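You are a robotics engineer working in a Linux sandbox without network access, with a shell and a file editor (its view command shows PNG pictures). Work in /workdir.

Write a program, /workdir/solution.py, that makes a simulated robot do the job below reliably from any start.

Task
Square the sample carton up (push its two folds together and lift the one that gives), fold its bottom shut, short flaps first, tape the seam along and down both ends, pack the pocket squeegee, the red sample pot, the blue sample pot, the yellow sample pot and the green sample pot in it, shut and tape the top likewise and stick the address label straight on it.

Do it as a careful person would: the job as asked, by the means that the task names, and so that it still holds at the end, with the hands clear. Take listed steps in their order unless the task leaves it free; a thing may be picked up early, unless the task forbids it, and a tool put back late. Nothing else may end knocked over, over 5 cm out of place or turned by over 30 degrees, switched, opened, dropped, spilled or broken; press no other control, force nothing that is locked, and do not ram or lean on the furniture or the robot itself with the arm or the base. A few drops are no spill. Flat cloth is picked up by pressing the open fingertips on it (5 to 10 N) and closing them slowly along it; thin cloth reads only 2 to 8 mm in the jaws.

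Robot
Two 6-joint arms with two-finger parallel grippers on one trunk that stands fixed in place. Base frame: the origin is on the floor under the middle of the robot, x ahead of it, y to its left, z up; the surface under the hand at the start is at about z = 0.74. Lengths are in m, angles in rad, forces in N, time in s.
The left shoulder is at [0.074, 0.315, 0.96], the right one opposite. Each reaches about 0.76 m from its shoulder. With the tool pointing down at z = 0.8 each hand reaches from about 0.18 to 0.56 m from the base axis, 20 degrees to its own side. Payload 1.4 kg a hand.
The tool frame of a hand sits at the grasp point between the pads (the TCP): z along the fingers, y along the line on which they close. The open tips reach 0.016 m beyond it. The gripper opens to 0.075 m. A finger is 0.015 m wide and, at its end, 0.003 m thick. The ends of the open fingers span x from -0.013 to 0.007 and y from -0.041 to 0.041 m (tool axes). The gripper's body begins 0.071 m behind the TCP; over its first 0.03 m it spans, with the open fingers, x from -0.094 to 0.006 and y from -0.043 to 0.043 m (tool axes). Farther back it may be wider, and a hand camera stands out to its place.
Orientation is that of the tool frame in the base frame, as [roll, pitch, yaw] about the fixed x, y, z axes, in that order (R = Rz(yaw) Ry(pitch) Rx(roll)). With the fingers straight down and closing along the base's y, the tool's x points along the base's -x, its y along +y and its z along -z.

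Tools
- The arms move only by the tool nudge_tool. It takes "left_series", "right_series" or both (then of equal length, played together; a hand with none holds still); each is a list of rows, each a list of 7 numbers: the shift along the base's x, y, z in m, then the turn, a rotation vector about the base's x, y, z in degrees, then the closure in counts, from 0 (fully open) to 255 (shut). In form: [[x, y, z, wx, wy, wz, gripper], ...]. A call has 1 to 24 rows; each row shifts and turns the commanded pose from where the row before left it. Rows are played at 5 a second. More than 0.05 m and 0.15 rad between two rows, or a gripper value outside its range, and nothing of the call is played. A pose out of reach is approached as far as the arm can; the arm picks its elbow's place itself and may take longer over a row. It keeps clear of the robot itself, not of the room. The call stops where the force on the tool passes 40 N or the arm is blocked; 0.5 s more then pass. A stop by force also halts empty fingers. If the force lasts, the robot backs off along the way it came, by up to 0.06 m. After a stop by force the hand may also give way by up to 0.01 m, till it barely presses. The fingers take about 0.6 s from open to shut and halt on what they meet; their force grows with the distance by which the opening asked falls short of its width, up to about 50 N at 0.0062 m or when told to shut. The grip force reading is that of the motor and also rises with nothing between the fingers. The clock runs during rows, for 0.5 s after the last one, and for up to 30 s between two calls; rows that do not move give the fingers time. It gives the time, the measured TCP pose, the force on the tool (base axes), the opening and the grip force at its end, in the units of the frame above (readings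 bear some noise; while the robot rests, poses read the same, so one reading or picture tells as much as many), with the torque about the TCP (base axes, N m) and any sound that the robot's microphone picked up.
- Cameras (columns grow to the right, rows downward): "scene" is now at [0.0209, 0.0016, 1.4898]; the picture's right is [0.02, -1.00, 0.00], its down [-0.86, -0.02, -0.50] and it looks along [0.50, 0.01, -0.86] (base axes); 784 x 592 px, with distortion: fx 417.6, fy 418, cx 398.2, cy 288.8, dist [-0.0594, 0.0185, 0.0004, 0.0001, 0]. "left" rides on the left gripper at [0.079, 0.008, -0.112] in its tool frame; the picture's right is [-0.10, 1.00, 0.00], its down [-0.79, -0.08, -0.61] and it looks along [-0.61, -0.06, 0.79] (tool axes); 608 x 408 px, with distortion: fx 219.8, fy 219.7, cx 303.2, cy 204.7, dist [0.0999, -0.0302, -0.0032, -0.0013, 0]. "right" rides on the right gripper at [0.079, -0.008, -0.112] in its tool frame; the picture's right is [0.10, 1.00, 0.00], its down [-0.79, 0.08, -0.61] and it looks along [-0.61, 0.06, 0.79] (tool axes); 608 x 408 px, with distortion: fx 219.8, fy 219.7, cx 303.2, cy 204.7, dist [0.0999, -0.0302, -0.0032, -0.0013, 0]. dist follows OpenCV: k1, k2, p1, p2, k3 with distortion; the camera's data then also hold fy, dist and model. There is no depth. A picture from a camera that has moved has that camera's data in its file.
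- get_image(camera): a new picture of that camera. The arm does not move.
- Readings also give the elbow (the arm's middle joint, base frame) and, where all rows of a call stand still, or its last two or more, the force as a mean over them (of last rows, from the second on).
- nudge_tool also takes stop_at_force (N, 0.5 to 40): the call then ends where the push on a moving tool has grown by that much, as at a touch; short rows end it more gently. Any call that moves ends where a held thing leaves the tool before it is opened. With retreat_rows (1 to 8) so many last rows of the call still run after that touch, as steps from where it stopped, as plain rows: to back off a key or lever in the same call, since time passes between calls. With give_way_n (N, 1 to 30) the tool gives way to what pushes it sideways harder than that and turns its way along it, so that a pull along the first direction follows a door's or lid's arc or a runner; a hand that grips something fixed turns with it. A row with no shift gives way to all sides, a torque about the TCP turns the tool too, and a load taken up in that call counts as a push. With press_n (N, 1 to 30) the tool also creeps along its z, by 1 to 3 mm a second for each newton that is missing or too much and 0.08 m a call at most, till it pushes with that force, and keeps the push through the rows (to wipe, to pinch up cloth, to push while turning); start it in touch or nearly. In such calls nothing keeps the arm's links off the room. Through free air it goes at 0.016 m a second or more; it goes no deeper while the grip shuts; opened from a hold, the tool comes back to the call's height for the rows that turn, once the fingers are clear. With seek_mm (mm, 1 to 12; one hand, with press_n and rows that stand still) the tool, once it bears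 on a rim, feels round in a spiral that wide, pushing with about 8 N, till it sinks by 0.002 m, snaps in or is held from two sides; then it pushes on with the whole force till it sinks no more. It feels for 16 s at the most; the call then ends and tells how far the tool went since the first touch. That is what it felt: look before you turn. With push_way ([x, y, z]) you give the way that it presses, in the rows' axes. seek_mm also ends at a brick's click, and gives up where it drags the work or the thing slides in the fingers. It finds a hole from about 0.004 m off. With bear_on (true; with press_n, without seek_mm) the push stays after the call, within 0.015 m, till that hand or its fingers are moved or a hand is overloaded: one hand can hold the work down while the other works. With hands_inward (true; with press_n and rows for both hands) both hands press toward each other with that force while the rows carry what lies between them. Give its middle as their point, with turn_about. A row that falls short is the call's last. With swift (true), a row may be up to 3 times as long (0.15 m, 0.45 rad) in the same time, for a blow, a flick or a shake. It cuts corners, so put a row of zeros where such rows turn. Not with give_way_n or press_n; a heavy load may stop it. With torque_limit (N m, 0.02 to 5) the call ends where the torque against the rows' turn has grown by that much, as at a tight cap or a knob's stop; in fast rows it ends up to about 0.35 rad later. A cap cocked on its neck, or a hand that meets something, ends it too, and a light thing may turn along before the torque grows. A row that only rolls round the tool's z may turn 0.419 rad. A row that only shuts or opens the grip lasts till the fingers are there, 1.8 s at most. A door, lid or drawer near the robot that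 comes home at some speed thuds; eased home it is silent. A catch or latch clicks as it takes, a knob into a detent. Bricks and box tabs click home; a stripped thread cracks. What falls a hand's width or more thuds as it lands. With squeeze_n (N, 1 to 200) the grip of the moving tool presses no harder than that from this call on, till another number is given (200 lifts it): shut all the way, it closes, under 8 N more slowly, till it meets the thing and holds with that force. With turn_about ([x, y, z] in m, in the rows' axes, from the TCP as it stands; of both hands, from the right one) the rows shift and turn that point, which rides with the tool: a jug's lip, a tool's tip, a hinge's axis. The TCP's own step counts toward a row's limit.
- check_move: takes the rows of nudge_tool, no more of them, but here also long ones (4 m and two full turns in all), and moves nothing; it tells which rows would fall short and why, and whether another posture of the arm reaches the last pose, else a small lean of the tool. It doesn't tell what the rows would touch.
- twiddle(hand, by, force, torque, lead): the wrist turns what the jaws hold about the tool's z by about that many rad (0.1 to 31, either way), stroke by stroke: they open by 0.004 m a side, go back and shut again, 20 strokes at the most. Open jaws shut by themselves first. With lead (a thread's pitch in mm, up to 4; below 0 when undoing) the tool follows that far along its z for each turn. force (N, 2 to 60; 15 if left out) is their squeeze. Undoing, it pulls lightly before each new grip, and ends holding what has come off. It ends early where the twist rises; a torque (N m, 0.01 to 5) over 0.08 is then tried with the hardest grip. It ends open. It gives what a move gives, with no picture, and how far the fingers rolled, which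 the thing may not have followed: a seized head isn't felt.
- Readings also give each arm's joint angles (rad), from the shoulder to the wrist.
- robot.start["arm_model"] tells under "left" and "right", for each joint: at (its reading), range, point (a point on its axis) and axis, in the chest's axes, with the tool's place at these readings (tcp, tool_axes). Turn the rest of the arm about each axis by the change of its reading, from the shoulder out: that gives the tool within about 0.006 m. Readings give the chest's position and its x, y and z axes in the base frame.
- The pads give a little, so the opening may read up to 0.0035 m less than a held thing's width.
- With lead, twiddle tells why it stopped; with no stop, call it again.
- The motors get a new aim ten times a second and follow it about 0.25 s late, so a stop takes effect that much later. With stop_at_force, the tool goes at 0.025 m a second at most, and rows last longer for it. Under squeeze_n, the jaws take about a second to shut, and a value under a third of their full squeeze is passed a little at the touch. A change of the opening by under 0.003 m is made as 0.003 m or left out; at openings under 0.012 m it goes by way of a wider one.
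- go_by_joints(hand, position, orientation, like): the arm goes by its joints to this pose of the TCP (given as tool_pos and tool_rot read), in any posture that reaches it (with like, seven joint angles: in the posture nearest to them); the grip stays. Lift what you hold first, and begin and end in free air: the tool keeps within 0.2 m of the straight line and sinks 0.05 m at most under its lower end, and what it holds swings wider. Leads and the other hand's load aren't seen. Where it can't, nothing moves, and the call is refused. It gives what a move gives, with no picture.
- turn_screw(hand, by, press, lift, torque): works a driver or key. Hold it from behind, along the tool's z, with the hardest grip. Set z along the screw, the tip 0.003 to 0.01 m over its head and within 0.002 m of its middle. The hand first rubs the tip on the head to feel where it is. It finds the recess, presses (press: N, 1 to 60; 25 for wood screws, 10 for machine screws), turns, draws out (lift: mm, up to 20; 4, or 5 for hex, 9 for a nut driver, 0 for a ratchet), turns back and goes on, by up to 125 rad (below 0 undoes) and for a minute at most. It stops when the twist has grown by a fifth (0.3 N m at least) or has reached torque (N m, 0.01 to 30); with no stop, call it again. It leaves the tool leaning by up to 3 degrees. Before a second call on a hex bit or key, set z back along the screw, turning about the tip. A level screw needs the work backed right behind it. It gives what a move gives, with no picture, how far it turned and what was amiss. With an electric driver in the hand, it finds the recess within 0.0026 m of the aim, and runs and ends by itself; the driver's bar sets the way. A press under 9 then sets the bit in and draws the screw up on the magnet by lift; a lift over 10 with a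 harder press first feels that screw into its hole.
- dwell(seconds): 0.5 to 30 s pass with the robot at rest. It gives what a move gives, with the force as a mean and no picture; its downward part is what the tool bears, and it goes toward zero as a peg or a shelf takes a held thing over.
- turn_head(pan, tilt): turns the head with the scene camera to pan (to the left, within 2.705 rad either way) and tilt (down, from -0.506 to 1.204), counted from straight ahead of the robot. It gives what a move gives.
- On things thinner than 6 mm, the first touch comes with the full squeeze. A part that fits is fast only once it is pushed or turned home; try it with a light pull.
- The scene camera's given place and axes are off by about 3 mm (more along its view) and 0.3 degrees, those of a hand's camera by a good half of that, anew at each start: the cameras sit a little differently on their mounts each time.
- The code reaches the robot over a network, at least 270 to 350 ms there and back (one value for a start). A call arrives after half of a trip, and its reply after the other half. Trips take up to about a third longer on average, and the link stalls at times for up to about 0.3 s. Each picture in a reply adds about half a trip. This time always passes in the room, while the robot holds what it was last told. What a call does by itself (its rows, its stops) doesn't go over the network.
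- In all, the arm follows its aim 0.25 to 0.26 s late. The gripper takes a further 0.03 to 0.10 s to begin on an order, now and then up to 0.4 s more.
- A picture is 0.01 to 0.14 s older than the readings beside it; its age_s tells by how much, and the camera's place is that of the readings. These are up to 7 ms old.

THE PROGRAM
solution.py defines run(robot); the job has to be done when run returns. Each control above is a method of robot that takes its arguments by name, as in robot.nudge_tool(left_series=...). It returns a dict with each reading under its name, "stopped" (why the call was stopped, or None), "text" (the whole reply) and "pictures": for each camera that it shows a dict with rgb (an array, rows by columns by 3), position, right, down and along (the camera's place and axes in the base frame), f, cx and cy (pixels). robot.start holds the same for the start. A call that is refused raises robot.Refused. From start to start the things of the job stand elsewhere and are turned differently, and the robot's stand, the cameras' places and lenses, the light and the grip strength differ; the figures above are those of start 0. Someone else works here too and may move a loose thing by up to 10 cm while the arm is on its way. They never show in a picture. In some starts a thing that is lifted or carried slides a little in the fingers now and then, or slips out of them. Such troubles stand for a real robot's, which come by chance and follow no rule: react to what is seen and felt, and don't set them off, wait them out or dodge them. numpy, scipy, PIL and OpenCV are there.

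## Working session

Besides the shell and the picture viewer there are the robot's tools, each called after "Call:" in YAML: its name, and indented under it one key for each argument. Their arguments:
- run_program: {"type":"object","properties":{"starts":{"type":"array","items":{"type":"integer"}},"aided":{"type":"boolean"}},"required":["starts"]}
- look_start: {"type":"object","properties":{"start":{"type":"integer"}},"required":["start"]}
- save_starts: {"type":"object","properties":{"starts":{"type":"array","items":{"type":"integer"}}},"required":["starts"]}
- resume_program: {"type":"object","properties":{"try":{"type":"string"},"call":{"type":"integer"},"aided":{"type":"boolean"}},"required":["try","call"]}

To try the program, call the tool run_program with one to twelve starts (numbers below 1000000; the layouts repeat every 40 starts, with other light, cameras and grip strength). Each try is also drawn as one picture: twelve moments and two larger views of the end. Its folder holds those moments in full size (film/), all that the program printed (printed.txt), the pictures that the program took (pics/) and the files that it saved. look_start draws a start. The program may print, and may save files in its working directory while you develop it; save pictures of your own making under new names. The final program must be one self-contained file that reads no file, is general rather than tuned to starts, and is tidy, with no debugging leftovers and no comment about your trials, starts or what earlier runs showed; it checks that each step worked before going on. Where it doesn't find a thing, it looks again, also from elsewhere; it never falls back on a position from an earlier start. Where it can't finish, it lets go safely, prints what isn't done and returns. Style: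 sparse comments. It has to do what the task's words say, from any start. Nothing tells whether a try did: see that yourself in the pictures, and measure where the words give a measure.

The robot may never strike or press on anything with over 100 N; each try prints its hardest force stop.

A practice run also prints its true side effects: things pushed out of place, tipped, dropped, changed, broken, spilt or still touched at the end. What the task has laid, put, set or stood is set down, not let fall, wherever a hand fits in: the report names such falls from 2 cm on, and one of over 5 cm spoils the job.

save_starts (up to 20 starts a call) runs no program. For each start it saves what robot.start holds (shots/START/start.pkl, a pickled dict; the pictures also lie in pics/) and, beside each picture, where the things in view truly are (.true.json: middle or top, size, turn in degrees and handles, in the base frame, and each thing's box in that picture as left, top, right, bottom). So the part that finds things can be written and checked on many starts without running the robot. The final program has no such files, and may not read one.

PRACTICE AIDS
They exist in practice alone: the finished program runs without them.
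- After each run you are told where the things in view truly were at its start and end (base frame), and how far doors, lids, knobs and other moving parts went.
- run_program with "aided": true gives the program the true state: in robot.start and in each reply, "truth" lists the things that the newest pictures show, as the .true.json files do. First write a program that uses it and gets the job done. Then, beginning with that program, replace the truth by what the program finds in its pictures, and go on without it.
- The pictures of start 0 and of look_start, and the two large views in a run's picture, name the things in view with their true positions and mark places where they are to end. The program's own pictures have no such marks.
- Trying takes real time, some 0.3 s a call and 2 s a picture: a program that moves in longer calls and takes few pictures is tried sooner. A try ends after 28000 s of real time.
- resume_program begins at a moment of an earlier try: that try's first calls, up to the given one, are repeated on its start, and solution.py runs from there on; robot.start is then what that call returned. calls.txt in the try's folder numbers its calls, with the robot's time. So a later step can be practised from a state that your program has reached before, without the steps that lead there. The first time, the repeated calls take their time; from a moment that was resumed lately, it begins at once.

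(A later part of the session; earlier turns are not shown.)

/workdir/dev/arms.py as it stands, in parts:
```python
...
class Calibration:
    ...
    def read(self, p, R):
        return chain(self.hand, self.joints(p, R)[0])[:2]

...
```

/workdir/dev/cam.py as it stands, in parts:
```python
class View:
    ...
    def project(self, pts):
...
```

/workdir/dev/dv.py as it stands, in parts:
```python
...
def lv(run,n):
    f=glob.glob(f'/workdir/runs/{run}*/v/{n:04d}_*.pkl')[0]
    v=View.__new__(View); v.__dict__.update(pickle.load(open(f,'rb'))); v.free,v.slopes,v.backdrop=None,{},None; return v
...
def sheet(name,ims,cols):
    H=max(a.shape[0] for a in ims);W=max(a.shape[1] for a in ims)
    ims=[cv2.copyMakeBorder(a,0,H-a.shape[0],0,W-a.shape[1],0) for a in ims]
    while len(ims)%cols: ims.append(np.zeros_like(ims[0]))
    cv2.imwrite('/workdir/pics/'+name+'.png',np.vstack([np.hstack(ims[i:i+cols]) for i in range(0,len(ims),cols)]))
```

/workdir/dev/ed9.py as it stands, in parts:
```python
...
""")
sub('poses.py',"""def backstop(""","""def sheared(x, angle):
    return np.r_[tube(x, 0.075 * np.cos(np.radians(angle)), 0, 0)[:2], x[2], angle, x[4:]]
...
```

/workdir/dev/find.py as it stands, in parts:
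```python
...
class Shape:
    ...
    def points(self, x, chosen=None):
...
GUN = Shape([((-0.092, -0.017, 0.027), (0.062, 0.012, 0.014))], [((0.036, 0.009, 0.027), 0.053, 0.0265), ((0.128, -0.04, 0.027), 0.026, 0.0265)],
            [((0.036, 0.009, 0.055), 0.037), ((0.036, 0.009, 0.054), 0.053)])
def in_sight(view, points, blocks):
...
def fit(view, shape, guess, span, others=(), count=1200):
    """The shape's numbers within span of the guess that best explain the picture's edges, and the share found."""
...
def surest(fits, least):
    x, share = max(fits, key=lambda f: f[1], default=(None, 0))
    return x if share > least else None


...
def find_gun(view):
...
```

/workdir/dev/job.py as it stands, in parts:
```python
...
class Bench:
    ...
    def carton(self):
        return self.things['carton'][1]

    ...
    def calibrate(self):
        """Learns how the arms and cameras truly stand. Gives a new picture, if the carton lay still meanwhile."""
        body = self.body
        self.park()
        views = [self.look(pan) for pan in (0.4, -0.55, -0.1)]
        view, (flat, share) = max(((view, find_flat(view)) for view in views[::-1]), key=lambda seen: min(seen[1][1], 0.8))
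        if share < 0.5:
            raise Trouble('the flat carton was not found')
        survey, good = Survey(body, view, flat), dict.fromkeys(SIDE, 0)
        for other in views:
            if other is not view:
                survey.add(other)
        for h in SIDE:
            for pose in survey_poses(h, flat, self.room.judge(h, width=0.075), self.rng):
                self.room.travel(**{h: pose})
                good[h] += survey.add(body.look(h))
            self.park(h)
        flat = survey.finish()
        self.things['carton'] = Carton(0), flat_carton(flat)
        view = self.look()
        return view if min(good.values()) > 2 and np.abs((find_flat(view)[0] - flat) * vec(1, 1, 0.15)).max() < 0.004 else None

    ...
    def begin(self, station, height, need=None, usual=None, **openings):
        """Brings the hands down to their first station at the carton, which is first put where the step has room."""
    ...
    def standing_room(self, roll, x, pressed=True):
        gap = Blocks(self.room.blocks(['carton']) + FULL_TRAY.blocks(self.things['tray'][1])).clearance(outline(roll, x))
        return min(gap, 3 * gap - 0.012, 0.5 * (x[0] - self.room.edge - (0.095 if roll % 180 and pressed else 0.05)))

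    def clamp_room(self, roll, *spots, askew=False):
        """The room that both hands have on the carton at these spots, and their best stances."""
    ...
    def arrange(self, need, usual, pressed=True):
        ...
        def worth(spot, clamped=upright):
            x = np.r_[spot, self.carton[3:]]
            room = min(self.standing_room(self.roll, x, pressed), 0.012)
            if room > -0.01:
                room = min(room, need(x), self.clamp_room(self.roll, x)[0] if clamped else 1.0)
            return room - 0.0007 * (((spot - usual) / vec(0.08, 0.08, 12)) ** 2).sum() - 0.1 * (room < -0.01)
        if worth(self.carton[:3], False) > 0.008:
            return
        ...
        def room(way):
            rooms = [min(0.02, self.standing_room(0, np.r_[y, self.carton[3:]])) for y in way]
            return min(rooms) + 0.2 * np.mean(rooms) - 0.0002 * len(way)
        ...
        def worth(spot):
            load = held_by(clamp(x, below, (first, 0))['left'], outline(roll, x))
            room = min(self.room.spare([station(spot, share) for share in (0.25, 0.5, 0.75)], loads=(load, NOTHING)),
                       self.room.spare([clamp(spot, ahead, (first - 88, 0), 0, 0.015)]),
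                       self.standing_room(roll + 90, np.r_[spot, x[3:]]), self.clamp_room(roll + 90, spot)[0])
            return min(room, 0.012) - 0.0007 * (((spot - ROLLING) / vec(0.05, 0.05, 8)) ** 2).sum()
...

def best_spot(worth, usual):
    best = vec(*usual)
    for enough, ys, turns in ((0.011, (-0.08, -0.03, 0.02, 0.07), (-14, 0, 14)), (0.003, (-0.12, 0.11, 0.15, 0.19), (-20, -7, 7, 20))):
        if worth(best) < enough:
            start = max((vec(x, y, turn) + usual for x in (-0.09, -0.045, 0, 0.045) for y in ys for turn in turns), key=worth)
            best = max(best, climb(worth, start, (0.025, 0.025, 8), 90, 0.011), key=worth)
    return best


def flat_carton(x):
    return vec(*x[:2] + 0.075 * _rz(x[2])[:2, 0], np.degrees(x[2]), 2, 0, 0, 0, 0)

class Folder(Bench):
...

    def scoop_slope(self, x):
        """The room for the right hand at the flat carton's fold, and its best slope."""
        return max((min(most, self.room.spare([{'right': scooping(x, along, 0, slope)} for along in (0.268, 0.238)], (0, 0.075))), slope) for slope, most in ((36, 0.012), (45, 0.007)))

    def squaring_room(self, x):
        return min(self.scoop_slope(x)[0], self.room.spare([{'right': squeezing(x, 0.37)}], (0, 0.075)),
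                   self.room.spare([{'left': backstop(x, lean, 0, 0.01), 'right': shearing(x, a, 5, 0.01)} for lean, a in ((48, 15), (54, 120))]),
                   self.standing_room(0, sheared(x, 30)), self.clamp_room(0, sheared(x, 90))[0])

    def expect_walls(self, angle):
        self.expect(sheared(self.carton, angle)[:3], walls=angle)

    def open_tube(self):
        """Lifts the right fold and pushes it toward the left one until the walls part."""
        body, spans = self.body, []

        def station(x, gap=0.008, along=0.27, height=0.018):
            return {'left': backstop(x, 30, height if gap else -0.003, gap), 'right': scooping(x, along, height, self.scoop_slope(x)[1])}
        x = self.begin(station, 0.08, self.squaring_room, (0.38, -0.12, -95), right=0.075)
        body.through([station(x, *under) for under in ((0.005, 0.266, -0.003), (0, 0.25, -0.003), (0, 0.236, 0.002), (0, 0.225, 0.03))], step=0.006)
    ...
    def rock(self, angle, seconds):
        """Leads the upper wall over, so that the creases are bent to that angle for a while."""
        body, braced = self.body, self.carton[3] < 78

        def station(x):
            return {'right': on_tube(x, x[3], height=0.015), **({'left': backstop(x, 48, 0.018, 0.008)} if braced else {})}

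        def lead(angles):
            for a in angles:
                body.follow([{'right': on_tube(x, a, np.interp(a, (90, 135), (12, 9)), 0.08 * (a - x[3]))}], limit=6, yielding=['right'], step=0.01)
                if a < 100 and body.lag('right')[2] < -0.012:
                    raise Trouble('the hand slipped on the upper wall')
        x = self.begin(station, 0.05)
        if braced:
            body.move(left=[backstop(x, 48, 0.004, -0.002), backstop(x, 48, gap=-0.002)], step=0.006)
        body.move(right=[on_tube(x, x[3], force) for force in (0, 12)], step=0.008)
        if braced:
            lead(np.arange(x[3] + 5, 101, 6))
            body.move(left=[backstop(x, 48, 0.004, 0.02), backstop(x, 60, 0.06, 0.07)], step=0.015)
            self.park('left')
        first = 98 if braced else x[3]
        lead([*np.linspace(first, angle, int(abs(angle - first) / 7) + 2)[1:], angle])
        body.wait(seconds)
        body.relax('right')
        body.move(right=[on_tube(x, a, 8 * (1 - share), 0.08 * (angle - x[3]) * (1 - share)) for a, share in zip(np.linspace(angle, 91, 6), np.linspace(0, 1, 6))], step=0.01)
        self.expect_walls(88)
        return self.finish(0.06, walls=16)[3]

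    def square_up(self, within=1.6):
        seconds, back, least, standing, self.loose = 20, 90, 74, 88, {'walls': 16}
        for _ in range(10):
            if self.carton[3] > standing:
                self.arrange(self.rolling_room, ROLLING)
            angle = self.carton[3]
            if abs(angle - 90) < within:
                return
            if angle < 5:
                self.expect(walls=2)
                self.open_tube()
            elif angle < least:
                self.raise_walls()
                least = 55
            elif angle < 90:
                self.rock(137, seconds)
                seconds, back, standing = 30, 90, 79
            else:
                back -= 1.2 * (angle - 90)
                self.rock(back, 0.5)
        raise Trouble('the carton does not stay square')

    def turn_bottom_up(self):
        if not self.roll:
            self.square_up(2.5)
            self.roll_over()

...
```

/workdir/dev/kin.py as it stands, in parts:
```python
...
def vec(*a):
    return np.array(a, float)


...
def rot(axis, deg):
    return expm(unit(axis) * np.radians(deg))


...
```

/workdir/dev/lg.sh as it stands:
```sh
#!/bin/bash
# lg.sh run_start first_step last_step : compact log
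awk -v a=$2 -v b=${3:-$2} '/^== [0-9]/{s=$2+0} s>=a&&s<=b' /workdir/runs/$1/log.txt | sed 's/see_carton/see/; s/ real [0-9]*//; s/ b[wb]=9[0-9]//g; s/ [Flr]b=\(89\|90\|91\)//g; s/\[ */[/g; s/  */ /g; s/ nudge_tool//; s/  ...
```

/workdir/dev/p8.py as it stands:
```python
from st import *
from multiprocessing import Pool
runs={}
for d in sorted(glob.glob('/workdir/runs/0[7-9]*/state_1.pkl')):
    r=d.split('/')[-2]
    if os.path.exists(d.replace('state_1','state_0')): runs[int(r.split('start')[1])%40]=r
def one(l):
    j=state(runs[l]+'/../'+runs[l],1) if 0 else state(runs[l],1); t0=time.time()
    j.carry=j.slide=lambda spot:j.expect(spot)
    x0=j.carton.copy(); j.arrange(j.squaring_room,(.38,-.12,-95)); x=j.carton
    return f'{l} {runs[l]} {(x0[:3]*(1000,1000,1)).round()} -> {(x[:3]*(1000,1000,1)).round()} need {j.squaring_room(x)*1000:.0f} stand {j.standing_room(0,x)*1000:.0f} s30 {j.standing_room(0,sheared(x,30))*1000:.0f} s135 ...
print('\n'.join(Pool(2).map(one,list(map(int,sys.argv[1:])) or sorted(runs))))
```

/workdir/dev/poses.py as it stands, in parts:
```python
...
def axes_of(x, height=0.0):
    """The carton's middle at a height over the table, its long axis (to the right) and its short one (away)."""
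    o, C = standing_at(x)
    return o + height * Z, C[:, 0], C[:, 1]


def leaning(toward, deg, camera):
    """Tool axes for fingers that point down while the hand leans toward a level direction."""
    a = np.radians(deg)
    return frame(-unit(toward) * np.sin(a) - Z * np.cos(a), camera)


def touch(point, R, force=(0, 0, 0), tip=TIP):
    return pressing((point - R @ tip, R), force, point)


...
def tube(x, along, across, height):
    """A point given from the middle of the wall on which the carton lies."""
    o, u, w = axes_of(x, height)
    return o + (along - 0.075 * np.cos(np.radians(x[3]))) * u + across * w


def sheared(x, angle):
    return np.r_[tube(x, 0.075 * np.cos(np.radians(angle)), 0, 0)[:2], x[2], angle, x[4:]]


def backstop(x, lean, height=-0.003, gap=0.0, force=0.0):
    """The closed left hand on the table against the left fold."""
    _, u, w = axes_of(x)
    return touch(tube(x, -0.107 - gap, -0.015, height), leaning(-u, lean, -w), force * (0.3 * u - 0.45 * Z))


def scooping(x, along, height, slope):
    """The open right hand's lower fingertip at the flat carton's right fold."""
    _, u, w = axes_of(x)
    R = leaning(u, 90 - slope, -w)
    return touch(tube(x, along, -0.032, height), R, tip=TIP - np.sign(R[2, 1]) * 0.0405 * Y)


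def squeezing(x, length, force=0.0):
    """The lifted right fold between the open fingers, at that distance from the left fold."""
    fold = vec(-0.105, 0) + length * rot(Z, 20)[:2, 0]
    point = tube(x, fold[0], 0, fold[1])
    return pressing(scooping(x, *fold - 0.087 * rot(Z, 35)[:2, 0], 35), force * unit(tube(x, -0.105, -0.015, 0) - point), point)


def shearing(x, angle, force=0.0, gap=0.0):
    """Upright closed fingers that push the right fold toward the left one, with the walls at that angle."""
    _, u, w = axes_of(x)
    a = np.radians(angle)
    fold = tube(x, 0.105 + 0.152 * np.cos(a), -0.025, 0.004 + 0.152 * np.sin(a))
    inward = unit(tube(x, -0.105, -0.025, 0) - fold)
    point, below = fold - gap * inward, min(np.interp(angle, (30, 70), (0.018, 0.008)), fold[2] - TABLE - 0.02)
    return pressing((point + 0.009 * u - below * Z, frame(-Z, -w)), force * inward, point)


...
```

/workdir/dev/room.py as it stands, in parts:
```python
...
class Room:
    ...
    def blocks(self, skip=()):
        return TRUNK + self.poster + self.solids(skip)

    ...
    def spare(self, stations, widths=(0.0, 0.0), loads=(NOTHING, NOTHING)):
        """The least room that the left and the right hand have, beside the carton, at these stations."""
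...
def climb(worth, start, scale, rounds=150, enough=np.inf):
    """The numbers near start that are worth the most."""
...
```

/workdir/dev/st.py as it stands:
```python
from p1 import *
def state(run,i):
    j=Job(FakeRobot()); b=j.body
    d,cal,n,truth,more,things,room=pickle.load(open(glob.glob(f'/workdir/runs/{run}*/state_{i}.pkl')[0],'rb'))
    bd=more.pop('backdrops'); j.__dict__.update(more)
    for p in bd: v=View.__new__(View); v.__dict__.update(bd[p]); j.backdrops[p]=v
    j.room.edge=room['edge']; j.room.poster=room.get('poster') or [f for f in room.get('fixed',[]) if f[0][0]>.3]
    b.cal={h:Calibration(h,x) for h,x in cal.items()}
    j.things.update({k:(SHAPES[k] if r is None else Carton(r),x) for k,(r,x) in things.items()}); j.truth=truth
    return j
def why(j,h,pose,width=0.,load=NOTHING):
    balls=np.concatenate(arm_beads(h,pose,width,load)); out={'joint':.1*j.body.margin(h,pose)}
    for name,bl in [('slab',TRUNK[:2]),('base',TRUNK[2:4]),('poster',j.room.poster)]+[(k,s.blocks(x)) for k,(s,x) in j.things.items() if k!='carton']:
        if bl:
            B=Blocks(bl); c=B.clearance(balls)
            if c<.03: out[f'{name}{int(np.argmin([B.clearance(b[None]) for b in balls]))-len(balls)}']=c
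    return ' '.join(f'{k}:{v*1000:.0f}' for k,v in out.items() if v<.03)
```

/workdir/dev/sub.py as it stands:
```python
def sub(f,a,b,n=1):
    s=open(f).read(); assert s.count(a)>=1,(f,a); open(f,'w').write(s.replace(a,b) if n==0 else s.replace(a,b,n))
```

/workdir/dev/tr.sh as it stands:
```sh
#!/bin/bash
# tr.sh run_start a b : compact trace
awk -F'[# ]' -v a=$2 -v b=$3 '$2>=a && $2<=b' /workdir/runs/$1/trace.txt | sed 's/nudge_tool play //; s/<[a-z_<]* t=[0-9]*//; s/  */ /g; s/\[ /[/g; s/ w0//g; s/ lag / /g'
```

```bash
cd /workdir/dev; cat > p11.py <<'E'
from st import *
from multiprocessing import Pool
j=state(sys.argv[1],1)
def bs(x,lean,ac,pitch,turn):
    _,u,w=axes_of(x)
    return touch(tube(x,-.117,ac,0),rot(Z,turn)@rot(u,pitch)@leaning(-u,lean,-w))
O=list(product((-.015,-.04,.02),(0,12,24),(0,-20,20)))
def parts(spot):
    x=np.r_[spot,j.carton[3:]]
    st=min(j.standing_room(0,x),j.standing_room(0,sheared(x,30)))
    if st<-.004: return None
    st=min(st,j.scoop_slope(x)[0],j.room.spare([{'right': squeezing(x, 0.37)}], (0, 0.075)),j.clamp_room(0,sheared(x,90))[0])
    if st<-.004: return None
    return spot,[min(st,j.room.spare([{'left': bs(x,lean,*o), 'right': shearing(x, a, 5, 0.01)} for lean, a in ((48, 15), (54, 120))])) for o in O],st
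G=[vec(x,y,t) for x in np.arange(.31,.42,.008) for y in np.arange(-.26,-.07,.01) for t in np.arange(-115,-74,3)]
R=[r for r in Pool(2).map(parts,G) if r]
for i,o in enumerate(O):
    r=max(R,key=lambda r:r[1][i]); print(o,(r[0]*(1000,1000,1)).round(),round(r[1][i]*1000),round(r[2]*1000),sum(q[1][i]>.002 for q in R),end=' | ' if i%3<2 else '\n')
E
./r p11.py 098_start139;  ./r p11.py 095_start95; W=100 ./lg.sh 097_start99 0 1 | head -20
```

```text
(-0.015, 0, 0) [ 358. -110. -100.] -7 7 0 | (-0.015, 0, -20) [ 326. -180.  -94.] -6 -1 0 | (-0.015, 0, 20) [ 358. -110. -103.] -13 -2 0
(-0.015, 12, 0) [ 358. -120. -103.] -2 -2 0 | (-0.015, 12, -20) [ 310. -180.  -91.] -5 1 0 | (-0.015, 12, 20) [ 334. -160.  -88.] -10 -3 0
(-0.015, 24, 0) [ 310. -180.  -91.] -5 1 0 | (-0.015, 24, -20) [ 310. -180.  -91.] -7 1 0 | (-0.015, 24, 20) [ 350. -160.  -88.] -4 -2 0
(-0.04, 0, 0) [ 358. -130. -103.] -15 -2 0 | (-0.04, 0, -20) [ 310. -180.  -91.] 1 1 0 | (-0.04, 0, 20) [ 342. -160.  -88.] -14 -2 0
(-0.04, 12, 0) [ 326. -160.  -88.] -14 -3 0 | (-0.04, 12, -20) [ 310. -180.  -91.] 1 1 0 | (-0.04, 12, 20) [ 326. -180.  -94.] -14 -1 0
(-0.04, 24, 0) [ 318. -180.  -94.] -4 -4 0 | (-0.04, 24, -20) [ 310. -180.  -91.] 1 1 0 | (-0.04, 24, 20) [ 334. -170.  -97.] -6 -2 0
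(0.02, 0, 0) [ 374. -100.  -94.] 2 2 0 | (0.02, 0, -20) [ 310. -180.  -91.] -5 1 0 | (0.02, 0, 20) [ 358. -120. -100.] 6 7 4
(0.02, 12, 0) [ 366. -110.  -97.] 2 7 1 | (0.02, 12, -20) [ 326. -180.  -94.] -1 -1 0 | (0.02, 12, 20) [ 358. -130. -103.] -3 -2 0
(0.02, 24, 0) [ 366. -130. -100.] 3 3 1 | (0.02, 24, -20) [ 358. -140.  -91.] -3 3 0 | (0.02, 24, 20) [ 326. -160.  -85.] -4 6 0
(-0.015, 0, 0) [ 390. -180. -109.] 3 4 2 | (-0.015, 0, -20) [ 358. -190. -100.] 3 9 6 | (-0.015, 0, 20) [ 390. -180. -109.] 4 4 1
(-0.015, 12, 0) [ 310. -210.  -91.] 5 8 8 | (-0.015, 12, -20) [ 310. -210.  -88.] 3 7 4 | (-0.015, 12, 20) [ 326. -200.  -94.] 3 5 3
(-0.015, 24, 0) [ 318. -200.  -91.] 5 12 5 | (-0.015, 24, -20) [ 318. -190.  -85.] 7 7 12 | (-0.015, 24, 20) [ 342. -200.  -94.] 1 6 0
(-0.04, 0, 0) [ 390. -180. -109.] 4 4 1 | (-0.04, 0, -20) [ 310. -210.  -88.] 3 7 6 | (-0.04, 0, 20) [ 398. -180. -112.] 1 1 0
(-0.04, 12, 0) [ 334. -190.  -91.] 4 5 3 | (-0.04, 12, -20) [ 310. -200.  -88.] 7 7 20 | (-0.04, 12, 20) [ 342. -200.  -94.] 2 6 1
(-0.04, 24, 0) [ 326. -200.  -94.] 5 5 3 | (-0.04, 24, -20) [ 310. -210.  -91.] 8 8 25 | (-0.04, 24, 20) [ 350. -200.  -97.] 1 2 0
(0.02, 0, 0) [ 366. -180. -103.] 6 6 6 | (0.02, 0, -20) [ 350. -190.  -97.] 6 8 17 | (0.02, 0, 20) [ 390. -180. -109.] 4 4 2
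(0.02, 12, 0) [ 366. -180. -103.] 6 6 4 | (0.02, 12, -20) [ 358. -190. -100.] 9 9 4 | (0.02, 12, 20) [ 318. -210.  -88.] 5 7 8
(0.02, 24, 0) [ 318. -210.  -88.] 3 7 2 | (0.02, 24, -20) [ 358. -190. -100.] 2 9 0 | (0.02, 24, 20) [ 326. -210.  -91.] 5 6 6
== 0 look round call 0 t=0
 search red [382 218 0.0] err [0 -1 -0.0]; blue [301 243 0.0] err [1 -0 -0.0]; yellow [358 137 0.0] 
 search tray [342 230 162.8] err [1 -1 -0.2]
 search feeder [482 -399 -90.2] err [-2 1 -0.2]; gun [363 -545 14.0] err [-3 3 1.0]
 #48 see [320 -127 -110.1 2.0 0 0 0 0] 0.82 | T [322 -128 746] -109.9 bw=178
 edge 0.216 poster [array([0.596, -0.035, 0.87 ])]
== 1 square the carton call 48 t=108
 #68 see [322 -228 -101.8 2.0 0 0 0 0] 0.81 | T [324 -229 746] -101.2 bw=178
 #83 see [324 -238 -98.4 2.0 0 0 0 0] 0.81 | T [326 -240 746] -98.0 bw=178
 #86 still_there 0.87
 #97 see [325 -242 -96.1 2.0 0 0 0 0] 0.79 | T [326 -244 746] -96.1 bw=178
 arranged [325 -242 -96.1] need 7 stand 1 clamp 17
 #115 see [330 -227 -97.5 16.3 0 0 0 0] 0.67 | T [326 -225 780] -97.8 bw=168
 #140 see [328 -162 -97.2 70.1 0 0 0 0] 0.94 | T [329 -162 814] -96.6 bw=110
 #167 see [325 -154 -96.7 91.8 0 0 0 0] 0.93 | T [326 -157 818] 82.9 bw=87 rw=93
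 #181 see [367 -144 -90.8 93.6 0 0 0 0] 0.88 | T [369 -144 818] 90.0 bw=88
 arranged [367 -144 -90.8] need 14 stand 44 clamp 53
 #195 see [367 -148 -90.3 88.8 0 0 0 0] 0.88 | T [369 -148 818] -90.0
 arranged [367 -148 -90.3] need 14 stand 44 clamp 55
```

```bash
cd /workdir/dev; sed -i 's/^O=.*/O=list(product((-.035,.01,.025),(0,10,20),(0,-15,15)))/; s/((48, 15), (54, 120))/((30, 15), (48, 15), (54, 120))/' p11.py; ./r p11.py 098_start139;  ./r p11.py 095_start95
```

```text
(-0.035, 0, 0) [ 358. -120. -103.] -12 -2 0 | (-0.035, 0, -15) [ 310. -180.  -91.] -2 1 0 | (-0.035, 0, 15) [ 326. -160.  -88.] -16 -3 0
(-0.035, 10, 0) [ 310. -180.  -91.] -12 1 0 | (-0.035, 10, -15) [ 310. -180.  -91.] -3 1 0 | (-0.035, 10, 15) [ 318. -180.  -94.] -12 -4 0
(-0.035, 20, 0) [ 318. -180.  -94.] -8 -4 0 | (-0.035, 20, -15) [ 310. -180.  -91.] -6 1 0 | (-0.035, 20, 15) [ 334. -170.  -97.] -10 -2 0
(0.01, 0, 0) [ 366. -110.  -94.] -3 7 0 | (0.01, 0, -15) [ 326. -180.  -94.] -4 -1 0 | (0.01, 0, 15) [ 374. -140.  -97.] 3 4 2
(0.01, 10, 0) [ 366. -120.  -97.] 0 7 0 | (0.01, 10, -15) [ 326. -180.  -94.] -3 -1 0 | (0.01, 10, 15) [ 358. -130. -103.] -2 -2 0
(0.01, 20, 0) [ 366. -130. -100.] 1 3 0 | (0.01, 20, -15) [ 358. -140.  -94.] -3 7 0 | (0.01, 20, 15) [ 326. -160.  -85.] -6 6 0
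(0.025, 0, 0) [ 358. -140.  -91.] -4 3 0 | (0.025, 0, -15) [ 310. -180.  -91.] -9 1 0 | (0.025, 0, 15) [ 358. -130.  -97.] 4 7 2
(0.025, 10, 0) [ 366. -100.  -97.] 3 6 2 | (0.025, 10, -15) [ 326. -180.  -94.] -1 -1 0 | (0.025, 10, 15) [ 366. -130. -100.] 3 3 2
(0.025, 20, 0) [ 358. -110. -100.] 5 7 3 | (0.025, 20, -15) [ 358. -130.  -91.] -3 4 0 | (0.025, 20, 15) [ 358. -130. -103.] -5 -2 0
(-0.035, 0, 0) [ 390. -180. -109.] 4 4 1 | (-0.035, 0, -15) [ 318. -210.  -88.] 3 7 2 | (-0.035, 0, 15) [ 398. -180. -112.] 1 1 0
(-0.035, 10, 0) [ 390. -180. -109.] 4 4 5 | (-0.035, 10, -15) [ 310. -210.  -91.] 5 8 8 | (-0.035, 10, 15) [ 334. -200.  -94.] 4 10 2
(-0.035, 20, 0) [ 326. -200.  -94.] 2 5 1 | (-0.035, 20, -15) [ 326. -210.  -91.] 4 6 9 | (-0.035, 20, 15) [ 350. -200.  -97.] 2 2 2
(0.01, 0, 0) [ 366. -180. -103.] 6 6 6 | (0.01, 0, -15) [ 358. -190. -100.] 9 9 6 | (0.01, 0, 15) [ 390. -180. -109.] 4 4 2
(0.01, 10, 0) [ 390. -180. -109.] 4 4 5 | (0.01, 10, -15) [ 358. -190. -100.] 6 9 4 | (0.01, 10, 15) [ 318. -210.  -88.] 4 7 6
(0.01, 20, 0) [ 310. -210.  -88.] 4 7 5 | (0.01, 20, -15) [ 366. -190. -103.] 3 3 1 | (0.01, 20, 15) [ 326. -210.  -91.] 5 6 7
(0.025, 0, 0) [ 366. -180. -103.] 6 6 10 | (0.025, 0, -15) [ 350. -190.  -97.] 6 8 20 | (0.025, 0, 15) [ 390. -180. -109.] 4 4 5
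(0.025, 10, 0) [ 366. -180. -103.] 6 6 7 | (0.025, 10, -15) [ 358. -190. -100.] 9 9 5 | (0.025, 10, 15) [ 310. -210.  -88.] 4 7 5
(0.025, 20, 0) [ 310. -210.  -88.] 3 7 1 | (0.025, 20, -15) [ 358. -190. -100.] 4 9 2 | (0.025, 20, 15) [ 310. -210.  -88.] 5 7 9
```

```bash
cd /workdir/dev; cp job.py job_098.py.bak; cat > ed10.py <<'E'
from sub import sub
import re
sub('poses.py','''def backstop(x, lean, height=-0.003, gap=0.0, force=0.0):
    """The closed left hand on the table against the left fold."""
    _, u, w = axes_of(x)
    return touch(tube(x, -0.107 - gap, -0.015, height), leaning(-u, lean, -w), force * (0.3 * u - 0.45 * Z))
''','''def backstop(x, post, lean, height=-0.003, gap=0.0, force=0.0):
    """The closed left hand on the table against the left fold. Its post is a place along the fold and a pitch."""
    (_, u, w), (across, pitch) = axes_of(x), post
    point = tube(x, -0.107 - gap, across, height + 0.00015 * pitch)
    return touch(point, rot(u, pitch) @ leaning(-u, lean, -w), force * (0.3 * u - 0.45 * Z))
''')
sub('poses.py',"def squeezing(x, length,","def squeezing(x, post, length,")
sub('poses.py',"tube(x, -0.105, -0.015, 0) - point","tube(x, -0.105, post[0], 0) - point")
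sub('poses.py',"def shearing(x, angle,","def shearing(x, post, angle,")
sub('poses.py',"""    a = np.radians(angle)
    fold = tube(x, 0.105 + 0.152 * np.cos(a), -0.025,""","""    a, across = np.radians(angle), post[0] - 0.01
    fold = tube(x, 0.105 + 0.152 * np.cos(a), across,""")
sub('poses.py',"tube(x, -0.105, -0.025, 0)","tube(x, -0.105, across, 0)")
s=open('job.py').read()
s=re.sub(r'(backstop|squeezing|shearing)\(x, ',r'\1(x, post, ',s); open('job.py','w').write(s)
a=s.index('    def scoop_slope'); b=s.index('    def expect_walls')
sub('job.py',s[a:b],'''    def scoop_slope(self, x):
        """The room for the right hand at the flat carton's fold, and its best slope."""
        def room(slope):
            return self.room.spare([{'right': scooping(x, along, 0, slope)} for along in (0.268, 0.238)], (0, 0.075))
        return roomiest(room, (36, 45))

    def post(self, x):
        """The room for both hands in raising the walls, and the left one's best post."""
        def room(post):
            return self.room.spare([{'left': backstop(x, post, lean, 0, 0.01), 'right': shearing(x, post, angle, 5, 0.01)}
                                    for lean, angle in ((32, 15), (48, 60), (54, 120))])
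        return roomiest(room, ((-0.015, 0), (0.025, 0), (0.025, 16)))

    def squaring_room(self, x):
        room, post = self.post(x)
        return min(room, self.scoop_slope(x)[0], self.room.spare([{'right': squeezing(x, post, 0.37)}], (0, 0.075)),
                   self.standing_room(0, sheared(x, 30)), self.clamp_room(0, sheared(x, 90))[0])

''')
sub('job.py','''def best_spot(''','''def roomiest(room, choices):
    """The room that the first choice leaves, and that choice; where it is tight, the same for the best one."""
    first = min(0.012, room(choices[0])), choices[0]
    return first if first[0] > 0.007 else max(first, *((min(0.007, room(c)) - 0.001 * k, c) for k, c in enumerate(choices[1:])))


def best_spot(''')
sub('job.py',"""            return {'left': backstop(x, post, 30, height if gap else -0.003, gap), 'right': scooping(x, along, height, self.scoop_slope(x)[1])}
        x = self.begin(station, 0.08, self.squaring_room, (0.38, -0.12, -95), right=0.075)
""","""            return {'left': backstop(x, self.post(x)[1], 30, height if gap else -0.003, gap),
                    'right': scooping(x, along, height, self.scoop_slope(x)[1])}
        x = self.begin(station, 0.08, self.squaring_room, (0.38, -0.12, -95), right=0.075)
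        post = self.post(x)[1]
""")
sub('job.py','''        body = self.body
        x = self.begin(lambda x: {'left': backstop(x, post, 48''','''        body, post = self.body, self.post(self.carton)[1]
        x = self.begin(lambda x: {'left': backstop(x, post, 48''')
sub('job.py',"body, braced = self.body, self.carton[3] < 78","body, braced, post = self.body, self.carton[3] < 78, self.post(self.carton)[1]")
sub('job.py',"""            if room > -0.01:
                room = min(room, need(x), self.clamp_room(self.roll, x)[0] if clamped else 1.0)
            return room - 0.0007 * (((spot - usual) / vec(0.08, 0.08, 12)) ** 2).sum() - 0.1 * (room < -0.01)
""","""            room = room - 0.1 if room < -0.01 else min(room, need(x), self.clamp_room(self.roll, x)[0] if clamped else 1.0)
            return room - 0.0007 * (((spot - usual) / vec(0.08, 0.08, 12)) ** 2).sum()
""")
sub('job.py',"""            best = max(best, climb(worth, start, (0.025, 0.025, 8), 90, 0.011), key=worth)
    return best
""","""            best = max(best, climb(worth, start, (0.025, 0.025, 8), 90, 0.011), key=worth)
    if worth(best) < 0.003:
        starts = sorted(usual + vec(0.08, 0.12, 16) * np.random.default_rng(0).uniform(-1, 1, (300, 3)), key=worth)
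        best = max(best, *(climb(worth, start, (0.012, 0.015, 4), 70) for start in starts[-3:]), key=worth)
    return best
""")
sub('job.py',"""        seconds, back, least, standing, self.loose = 20, 90, 74, 88, {'walls': 16}
""","""        seconds, back, gain, least, standing, self.loose = 20, 90, 1.2, 74, 88, {'walls': 16}
""")
sub('job.py',"if abs(angle - 90) < within:","if abs(angle - 90.4) < within:")
sub('job.py',"within=1.6","within=1.8")
sub('job.py',"""                seconds, back, standing = 30, 90, 79
""","""                seconds, back, gain, standing = 30, 90, gain * (0.55 if back < 90 else 1), 79
""")
sub('job.py',"back -= 1.2 * (angle - 90)","back -= gain * (angle - 90)")
sub('job.py',"self.square_up(2.5)","self.square_up(2.9)")
E
python3 ed10.py; ./r p8.py | awk '{$2="";print}' | sed 's/\[.*->//'
```

```text
0   [ 355. -120. -94.] need 7 stand 30 s30 46 s135 50 2s
3   [ 380. -150. -95.] need 12 stand 24 s30 24 s135 30 1s
4   [ 388. -181. -104.] need 12 stand 14 s30 14 s135 13 1s
6   [ 380. -200. -95.] need 12 stand 25 s30 25 s135 31 1s
7   [ 380. -120. -95.] need 12 stand 48 s30 24 s135 54 0s
8   [ 390. -184. -83.] need 12 stand 13 s30 12 s135 5 2s
9   [ 380. -120. -95.] need 12 stand 25 s30 25 s135 31 0s
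10   [ 380. -120. -95.] need 12 stand 24 s30 24 s135 30 0s
11   [ 330. -202. -94.] need 11 stand 22 s30 11 s135 28 2s
12   [ 374. -99. -101.] need 12 stand 39 s30 50 s135 45 1s
13   [ 339. -150. -95.] need 7 stand 27 s30 29 s135 40 2s
14   [ 358. -204. -96.] need 12 stand 12 s30 13 s135 19 1s
15   [ 372. -173. -103.] need 7 stand 9 s30 9 s135 6 4s
16   [ 385. -110. -102.] need 9 stand 17 s30 35 s135 18 2s
17   [ 380. -120. -95.] need 12 stand 26 s30 26 s135 32 0s
18   [ 380. -120. -95.] need 12 stand 25 s30 25 s135 31 0s
19   [ 372. -120. -95.] need 6 stand 8 s30 8 s135 -14 2s
20   [ 380. -120. -95.] need 12 stand 25 s30 25 s135 31 0s
21   [ 337. -206. -93.] need 12 stand 27 s30 27 s135 30 2s
22   [ 425. -100. -95.] need 12 stand 30 s30 31 s135 36 0s
23   [ 380. -120. -95.] need 12 stand 57 s30 57 s135 57 0s
24   [ 399. -104. -105.] need 12 stand 9 s30 22 s135 22 0s
25   [ 339. -205. -95.] need 12 stand 26 s30 28 s135 40 2s
26   [ 380. -120. -95.] need 12 stand 24 s30 24 s135 15 0s
27   [334. -79. -91.] need 12 stand 24 s30 15 s135 25 1s
28   [ 380. -200. -95.] need 12 stand 24 s30 24 s135 30 1s
29   [ 323. -217. -89.] need 12 stand 20 s30 20 s135 19 2s
30   [ 338. -200. -95.] need 12 stand 27 s30 13 s135 40 1s
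31   [ 330. -107. -94.] need 8 stand 8 s30 10 s135 32 2s
32   [345. -65. -96.] need 12 stand 22 s30 29 s135 29 1s
33   [322. -20. -91.] need 10 stand 11 s30 22 s135 25 2s
34   [ 380. -200. -95.] need 12 stand 27 s30 23 s135 33 1s
35   [ 325. -118. -86.] need 12 stand 15 s30 15 s135 8 1s
36   [ 331. -179. -91.] need 12 stand 16 s30 32 s135 34 1s
37   [ 335. -209. -95.] need 12 stand 24 s30 25 s135 37 2s
38   [348. -76. -96.] need 12 stand 34 s30 16 s135 48 1s
39   [ 380. -200. -95.] need 12 stand 25 s30 25 s135 31 1s
```

```bash
cd /workdir/dev; W=130 ./lg.sh 098_start117 5 5 | head -24; ./tr.sh 098_start117 310 317; ./tr.sh 098_start117 328 333; ./tr.sh 098_start117 343 353;  W=130 ./lg.sh 098_start128 15 15 | head -14; ./tr.sh 098_start128 780 790
```

```text
== 5 tape the bottom call 309 t=758
 arranged [427 -46 -41.6] need 11 stand 29 clamp 21
 search gun [399 -661 -2.6] err [-0 10 -10.6]
 !! #316 descend<hover<lift_gun right margin 0.01 at 2/3 j6
 ** #316 TROUBLE a hand came down on something descend<hover<lift_gun<take_gun<tape<attempt
 #322 see [427 -47 -41.5 90.1 56 88 53 88] 0.82 | T 
 arranged [427 -47 -41.5] need 11 stand 29 clamp 21
 search gun [403 -663 1.3] err [1 11 -9.7]
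 ** #332 TROUBLE a hand came down on something descend<hover<lift_gun<take_gun<tape<attempt
 #338 see [427 -47 -41.4 90.1 56 88 53 88] 0.81 | T 
 arranged [427 -47 -41.4] need 11 stand 29 clamp 21
 search gun [408 -674 17.1] err [4 2 3.1]
 #348 hover gun [403 -678 14.7] err [-1 -2 0.7] 1.05
 #351 see [427 -47 -41.6 90.1 56 88 53 88] 0.81 | T 
 #365 see [428 -46 -41.8 90.1 90 88 90 88] 0.86 | T [427 -46 866] 47.6 lb=92 lw=89 rb=92
 #411 ['heard: snap']
 #427 see [427 -47 -42.0 90.1 90 88 90 88] 0.75 | T 
 taped 1.0
 taped 1.0
#310 turn_head look look 
#312 hover 
#313 hover | r [326 -579 935] [-17 96 87] 68d F [0 2 0] w60 
#314 hover | r [343 -675 849] [-1 0 1] 0d F [-1 1 0] w60 
#316 descend | r [341 -675 804] [3 -6 17] 4d F [-2 1 6] w60 
#317 let_go | r [340 -677 806] [-1 -2 2] 0d F [2 -4 -1] w60 
#329 hover | r [347 -681 850] [-1 1 2] 0d F [-1 3 0] w60 
#330 hover | r [340 -683 848] [-1 -3 0] 0d F [2 -3 1] w60 
#332 descend | r [344 -685 805] [3 -11 17] 2d F [1 -1 5] w60 
#333 let_go | r [343 -687 808] [-1 -2 3] 0d F [3 -6 0] w60 
#343 hover 
#344 hover | r [360 -706 850] [-1 0 2] 0d F [-4 10 0] w60 
#346 descend | r [353 -710 791] [-2 -2 4] 0d F [1 0 1] w60 
#347 descend | r [354 -708 786] [0 0 -1] 0d F [1 -2 1] w60 
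#348 hover | r [354 -708 766] [0 0 0] 0d F [0 -1 -1] w60 
#349 lift_gun | r [354 -709 766] [0 -1 0] 0d F [-1 1 0] w22 
#350 rise | r [353 -708 880] [-1 0 -5] 1d F [1 0 -5] w22 
#352 begin | r [354 -708 880] [-1 0 -6] 1d F [-1 0 -4] w22 
#353 begin | l [391 -16 1028] [-1 0 -2] 0d F [-1 1 1] w70 | r [353 -708 880] [-1 0 -6] 1d F [-1 2 -5] w22 
== 15 tape the top call 767 t=1758
 arranged [433 -134 -53.5] need 22 stand 12 clamp 19
 search gun [549 -583 25.9] err [1 5 2.9]
 search gun [550 -583 25.8] err [2 5 2.8]
 ** #798 TROUBLE the gun was not found search<hover<lift_gun<take_gun<tape<attempt
 #801 see [433 -134 -52.8 89.6 57 88 54 88] 0.88 | T bt=52 rt=87 rw=90
 arranged [433 -134 -52.8] need 21 stand 12 clamp 17
 search gun [550 -584 25.9] err [2 4 2.9]
 #813 hover gun [552 -585 24.1] err [4 3 1.1] 1.04
 #817 see [433 -134 -53.5 89.6 57 88 54 88] 0.86 | T rt=87
 #820 still_there 0.83
 #830 see [433 -134 -54.8 89.6 90 88 90 88] 1.13 | T bt=90 Ft=90 lt=92 lw=90 rt=90
 #839 ['heard: snap, rip']
 #879 ['heard: snap']
#780 park 
#782 hover 
#783 hover | r [406 -569 957] [-101 54 109] 62d F [-1 2 -1] w60 
#784 hover | r [510 -626 848] [3 -3 0] 0d F [-2 0 1] w60 
#786 descend | r [514 -627 791] [6 -4 4] 0d F [-1 1 2] w60 
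#787 descend | r [516 -629 788] [8 -6 1] 2d F [7 -8 -2] w60 
#788 descend | r [511 -629 790] [3 -6 3] 1d F [-8 9 0] w60 
#789 hover | r [514 -630 777] [6 -7 12] 2d F [1 -2 1] w60 
#790 rise | r [511 -624 842] [3 0 -8] 1d F [-7 8 0] w60 
```

```bash
cd /workdir/dev; cat >> dv.py <<'E'
def over(view,shape,x,k=2,size=400,centre=None,text=''):
    c=view.project(vec(*x[:2],.77) if centre is None else centre).astype(int)
    im=cv2.resize(view.rgb[...,::-1],None,fx=k,fy=k,interpolation=cv2.INTER_CUBIC)
    P=shape.points(np.array(x,float)[None])[0]; S=in_sight(view,P,shape.blocks(x))
    for e,s in zip(view.project(P),S):
        if s.sum()>1: cv2.polylines(im,[((e[s]+.5)*k).astype(np.int32)],False,(0,255,0),1)
    c=np.clip(c,0,(view.w,view.h)); im=cv2.copyMakeBorder(im,*[size//2]*4,0)[c[1]*k:c[1]*k+size,c[0]*k:c[0]*k+size].copy()
    cv2.putText(im,text,(3,14),0,.5,(0,255,255)); return im
E
cat > f26.py <<'E'
from dv import *
ims=[]
for run,n,true in (('098_start117',311,(.399,-.671,8)),('098_start117',315,(.399,-.671,8)),('098_start117',331,(.402,-.674,11)),('098_start128',785,(.548,-.588,23))):
    v=lv(run,n); k=3 if v.name=='scene' else 1
    if v.name=='scene': F=find_gun(v); x=surest(F,0); print(F)
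    else:
        x0={315:(.399,-.661,-2.6),331:(.403,-.663,1.3),785:(.55,-.583,25.8)}[n]
        F=[fit(v,GUN,(*x0,0),(s,s,6,.008),[],2400) for s in (.006,.013,.02)]; print(F); x=surest(F,0)
    y,s=fit(v,GUN,true,(.004,.004,2)); print('  true',y,s)
    ims+=[over(v,GUN,x,k,380),over(v,GUN,y,k,380)]
sheet('b',ims,4)
E
./r f26.py; ls ../runs/098_start128/v | awk -F_ '$1>767 && $1<814' | tr '\n' ' '; ./tr.sh 098_start128 770 779
```

```text
[(array([ 0.3986, -0.6611, -2.5895]), 1.0235056375479654)]
  true [ 0.4008 -0.6691 10.4293] 1.0706621489556944
[(array([ 0.3956, -0.6657, -1.7136,  0.0064]), 0.7783480427617804), (array([ 0.395 , -0.6609, -9.2623,  0.006 ]), 0.8980893994087046), (array([ 0.395 , -0.6611, -8.8672,  0.0058]), 0.8718851875864464)]
  true [ 0.3973 -0.6722  8.9167] 0.9261644455983445
[(array([ 0.3972, -0.6635, -6.2866,  0.0061]), 0.9525897406457857), (array([ 0.3973, -0.6649, -4.1132,  0.0067]), 0.7886567338996493), (array([ 0.4011, -0.6753, 11.3259,  0.0002]), 0.9624425719511083)]
  true [ 0.401  -0.6736 12.1968] 0.9756601740039044
[(array([ 0.5512, -0.5854, 24.0422,  0.0053]), 1.0422136506378574), (array([ 0.5512, -0.5854, 24.036 ,  0.0053]), 1.0416870619141358), (array([ 0.5512, -0.5853, 24.0233,  0.0052]), 1.042792663163336)]
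  true [ 0.5513 -0.5857 23.8263] 0.971188485596457
0769_scene.pkl 0773_right.pkl 0781_scene.pkl 0785_right.pkl 0794_right.pkl 0796_right.pkl 0798_right.pkl 0801_scene.pkl 0803_scene.pkl 0807_right.pkl #770 hover 
#771 hover | r [406 -569 957] [-101 54 109] 62d F [-2 2 -2] w60 
#772 hover | r [512 -626 849] [4 -3 1] 0d F [-3 3 0] w60 
#774 descend | r [514 -629 791] [6 -6 5] 1d F [7 -6 0] w60 
#775 descend | r [516 -629 784] [8 -5 -2] 1d F [4 -4 0] w60 
#776 descend | r [513 -629 790] [5 -5 3] 1d F [-4 5 -1] w60 
#777 hover | r [515 -631 778] [7 -7 13] 2d F [1 0 1] w60 
#778 rise | r [512 -625 846] [4 -1 -5] 1d F [-9 9 0] w60 
#779 park 
```

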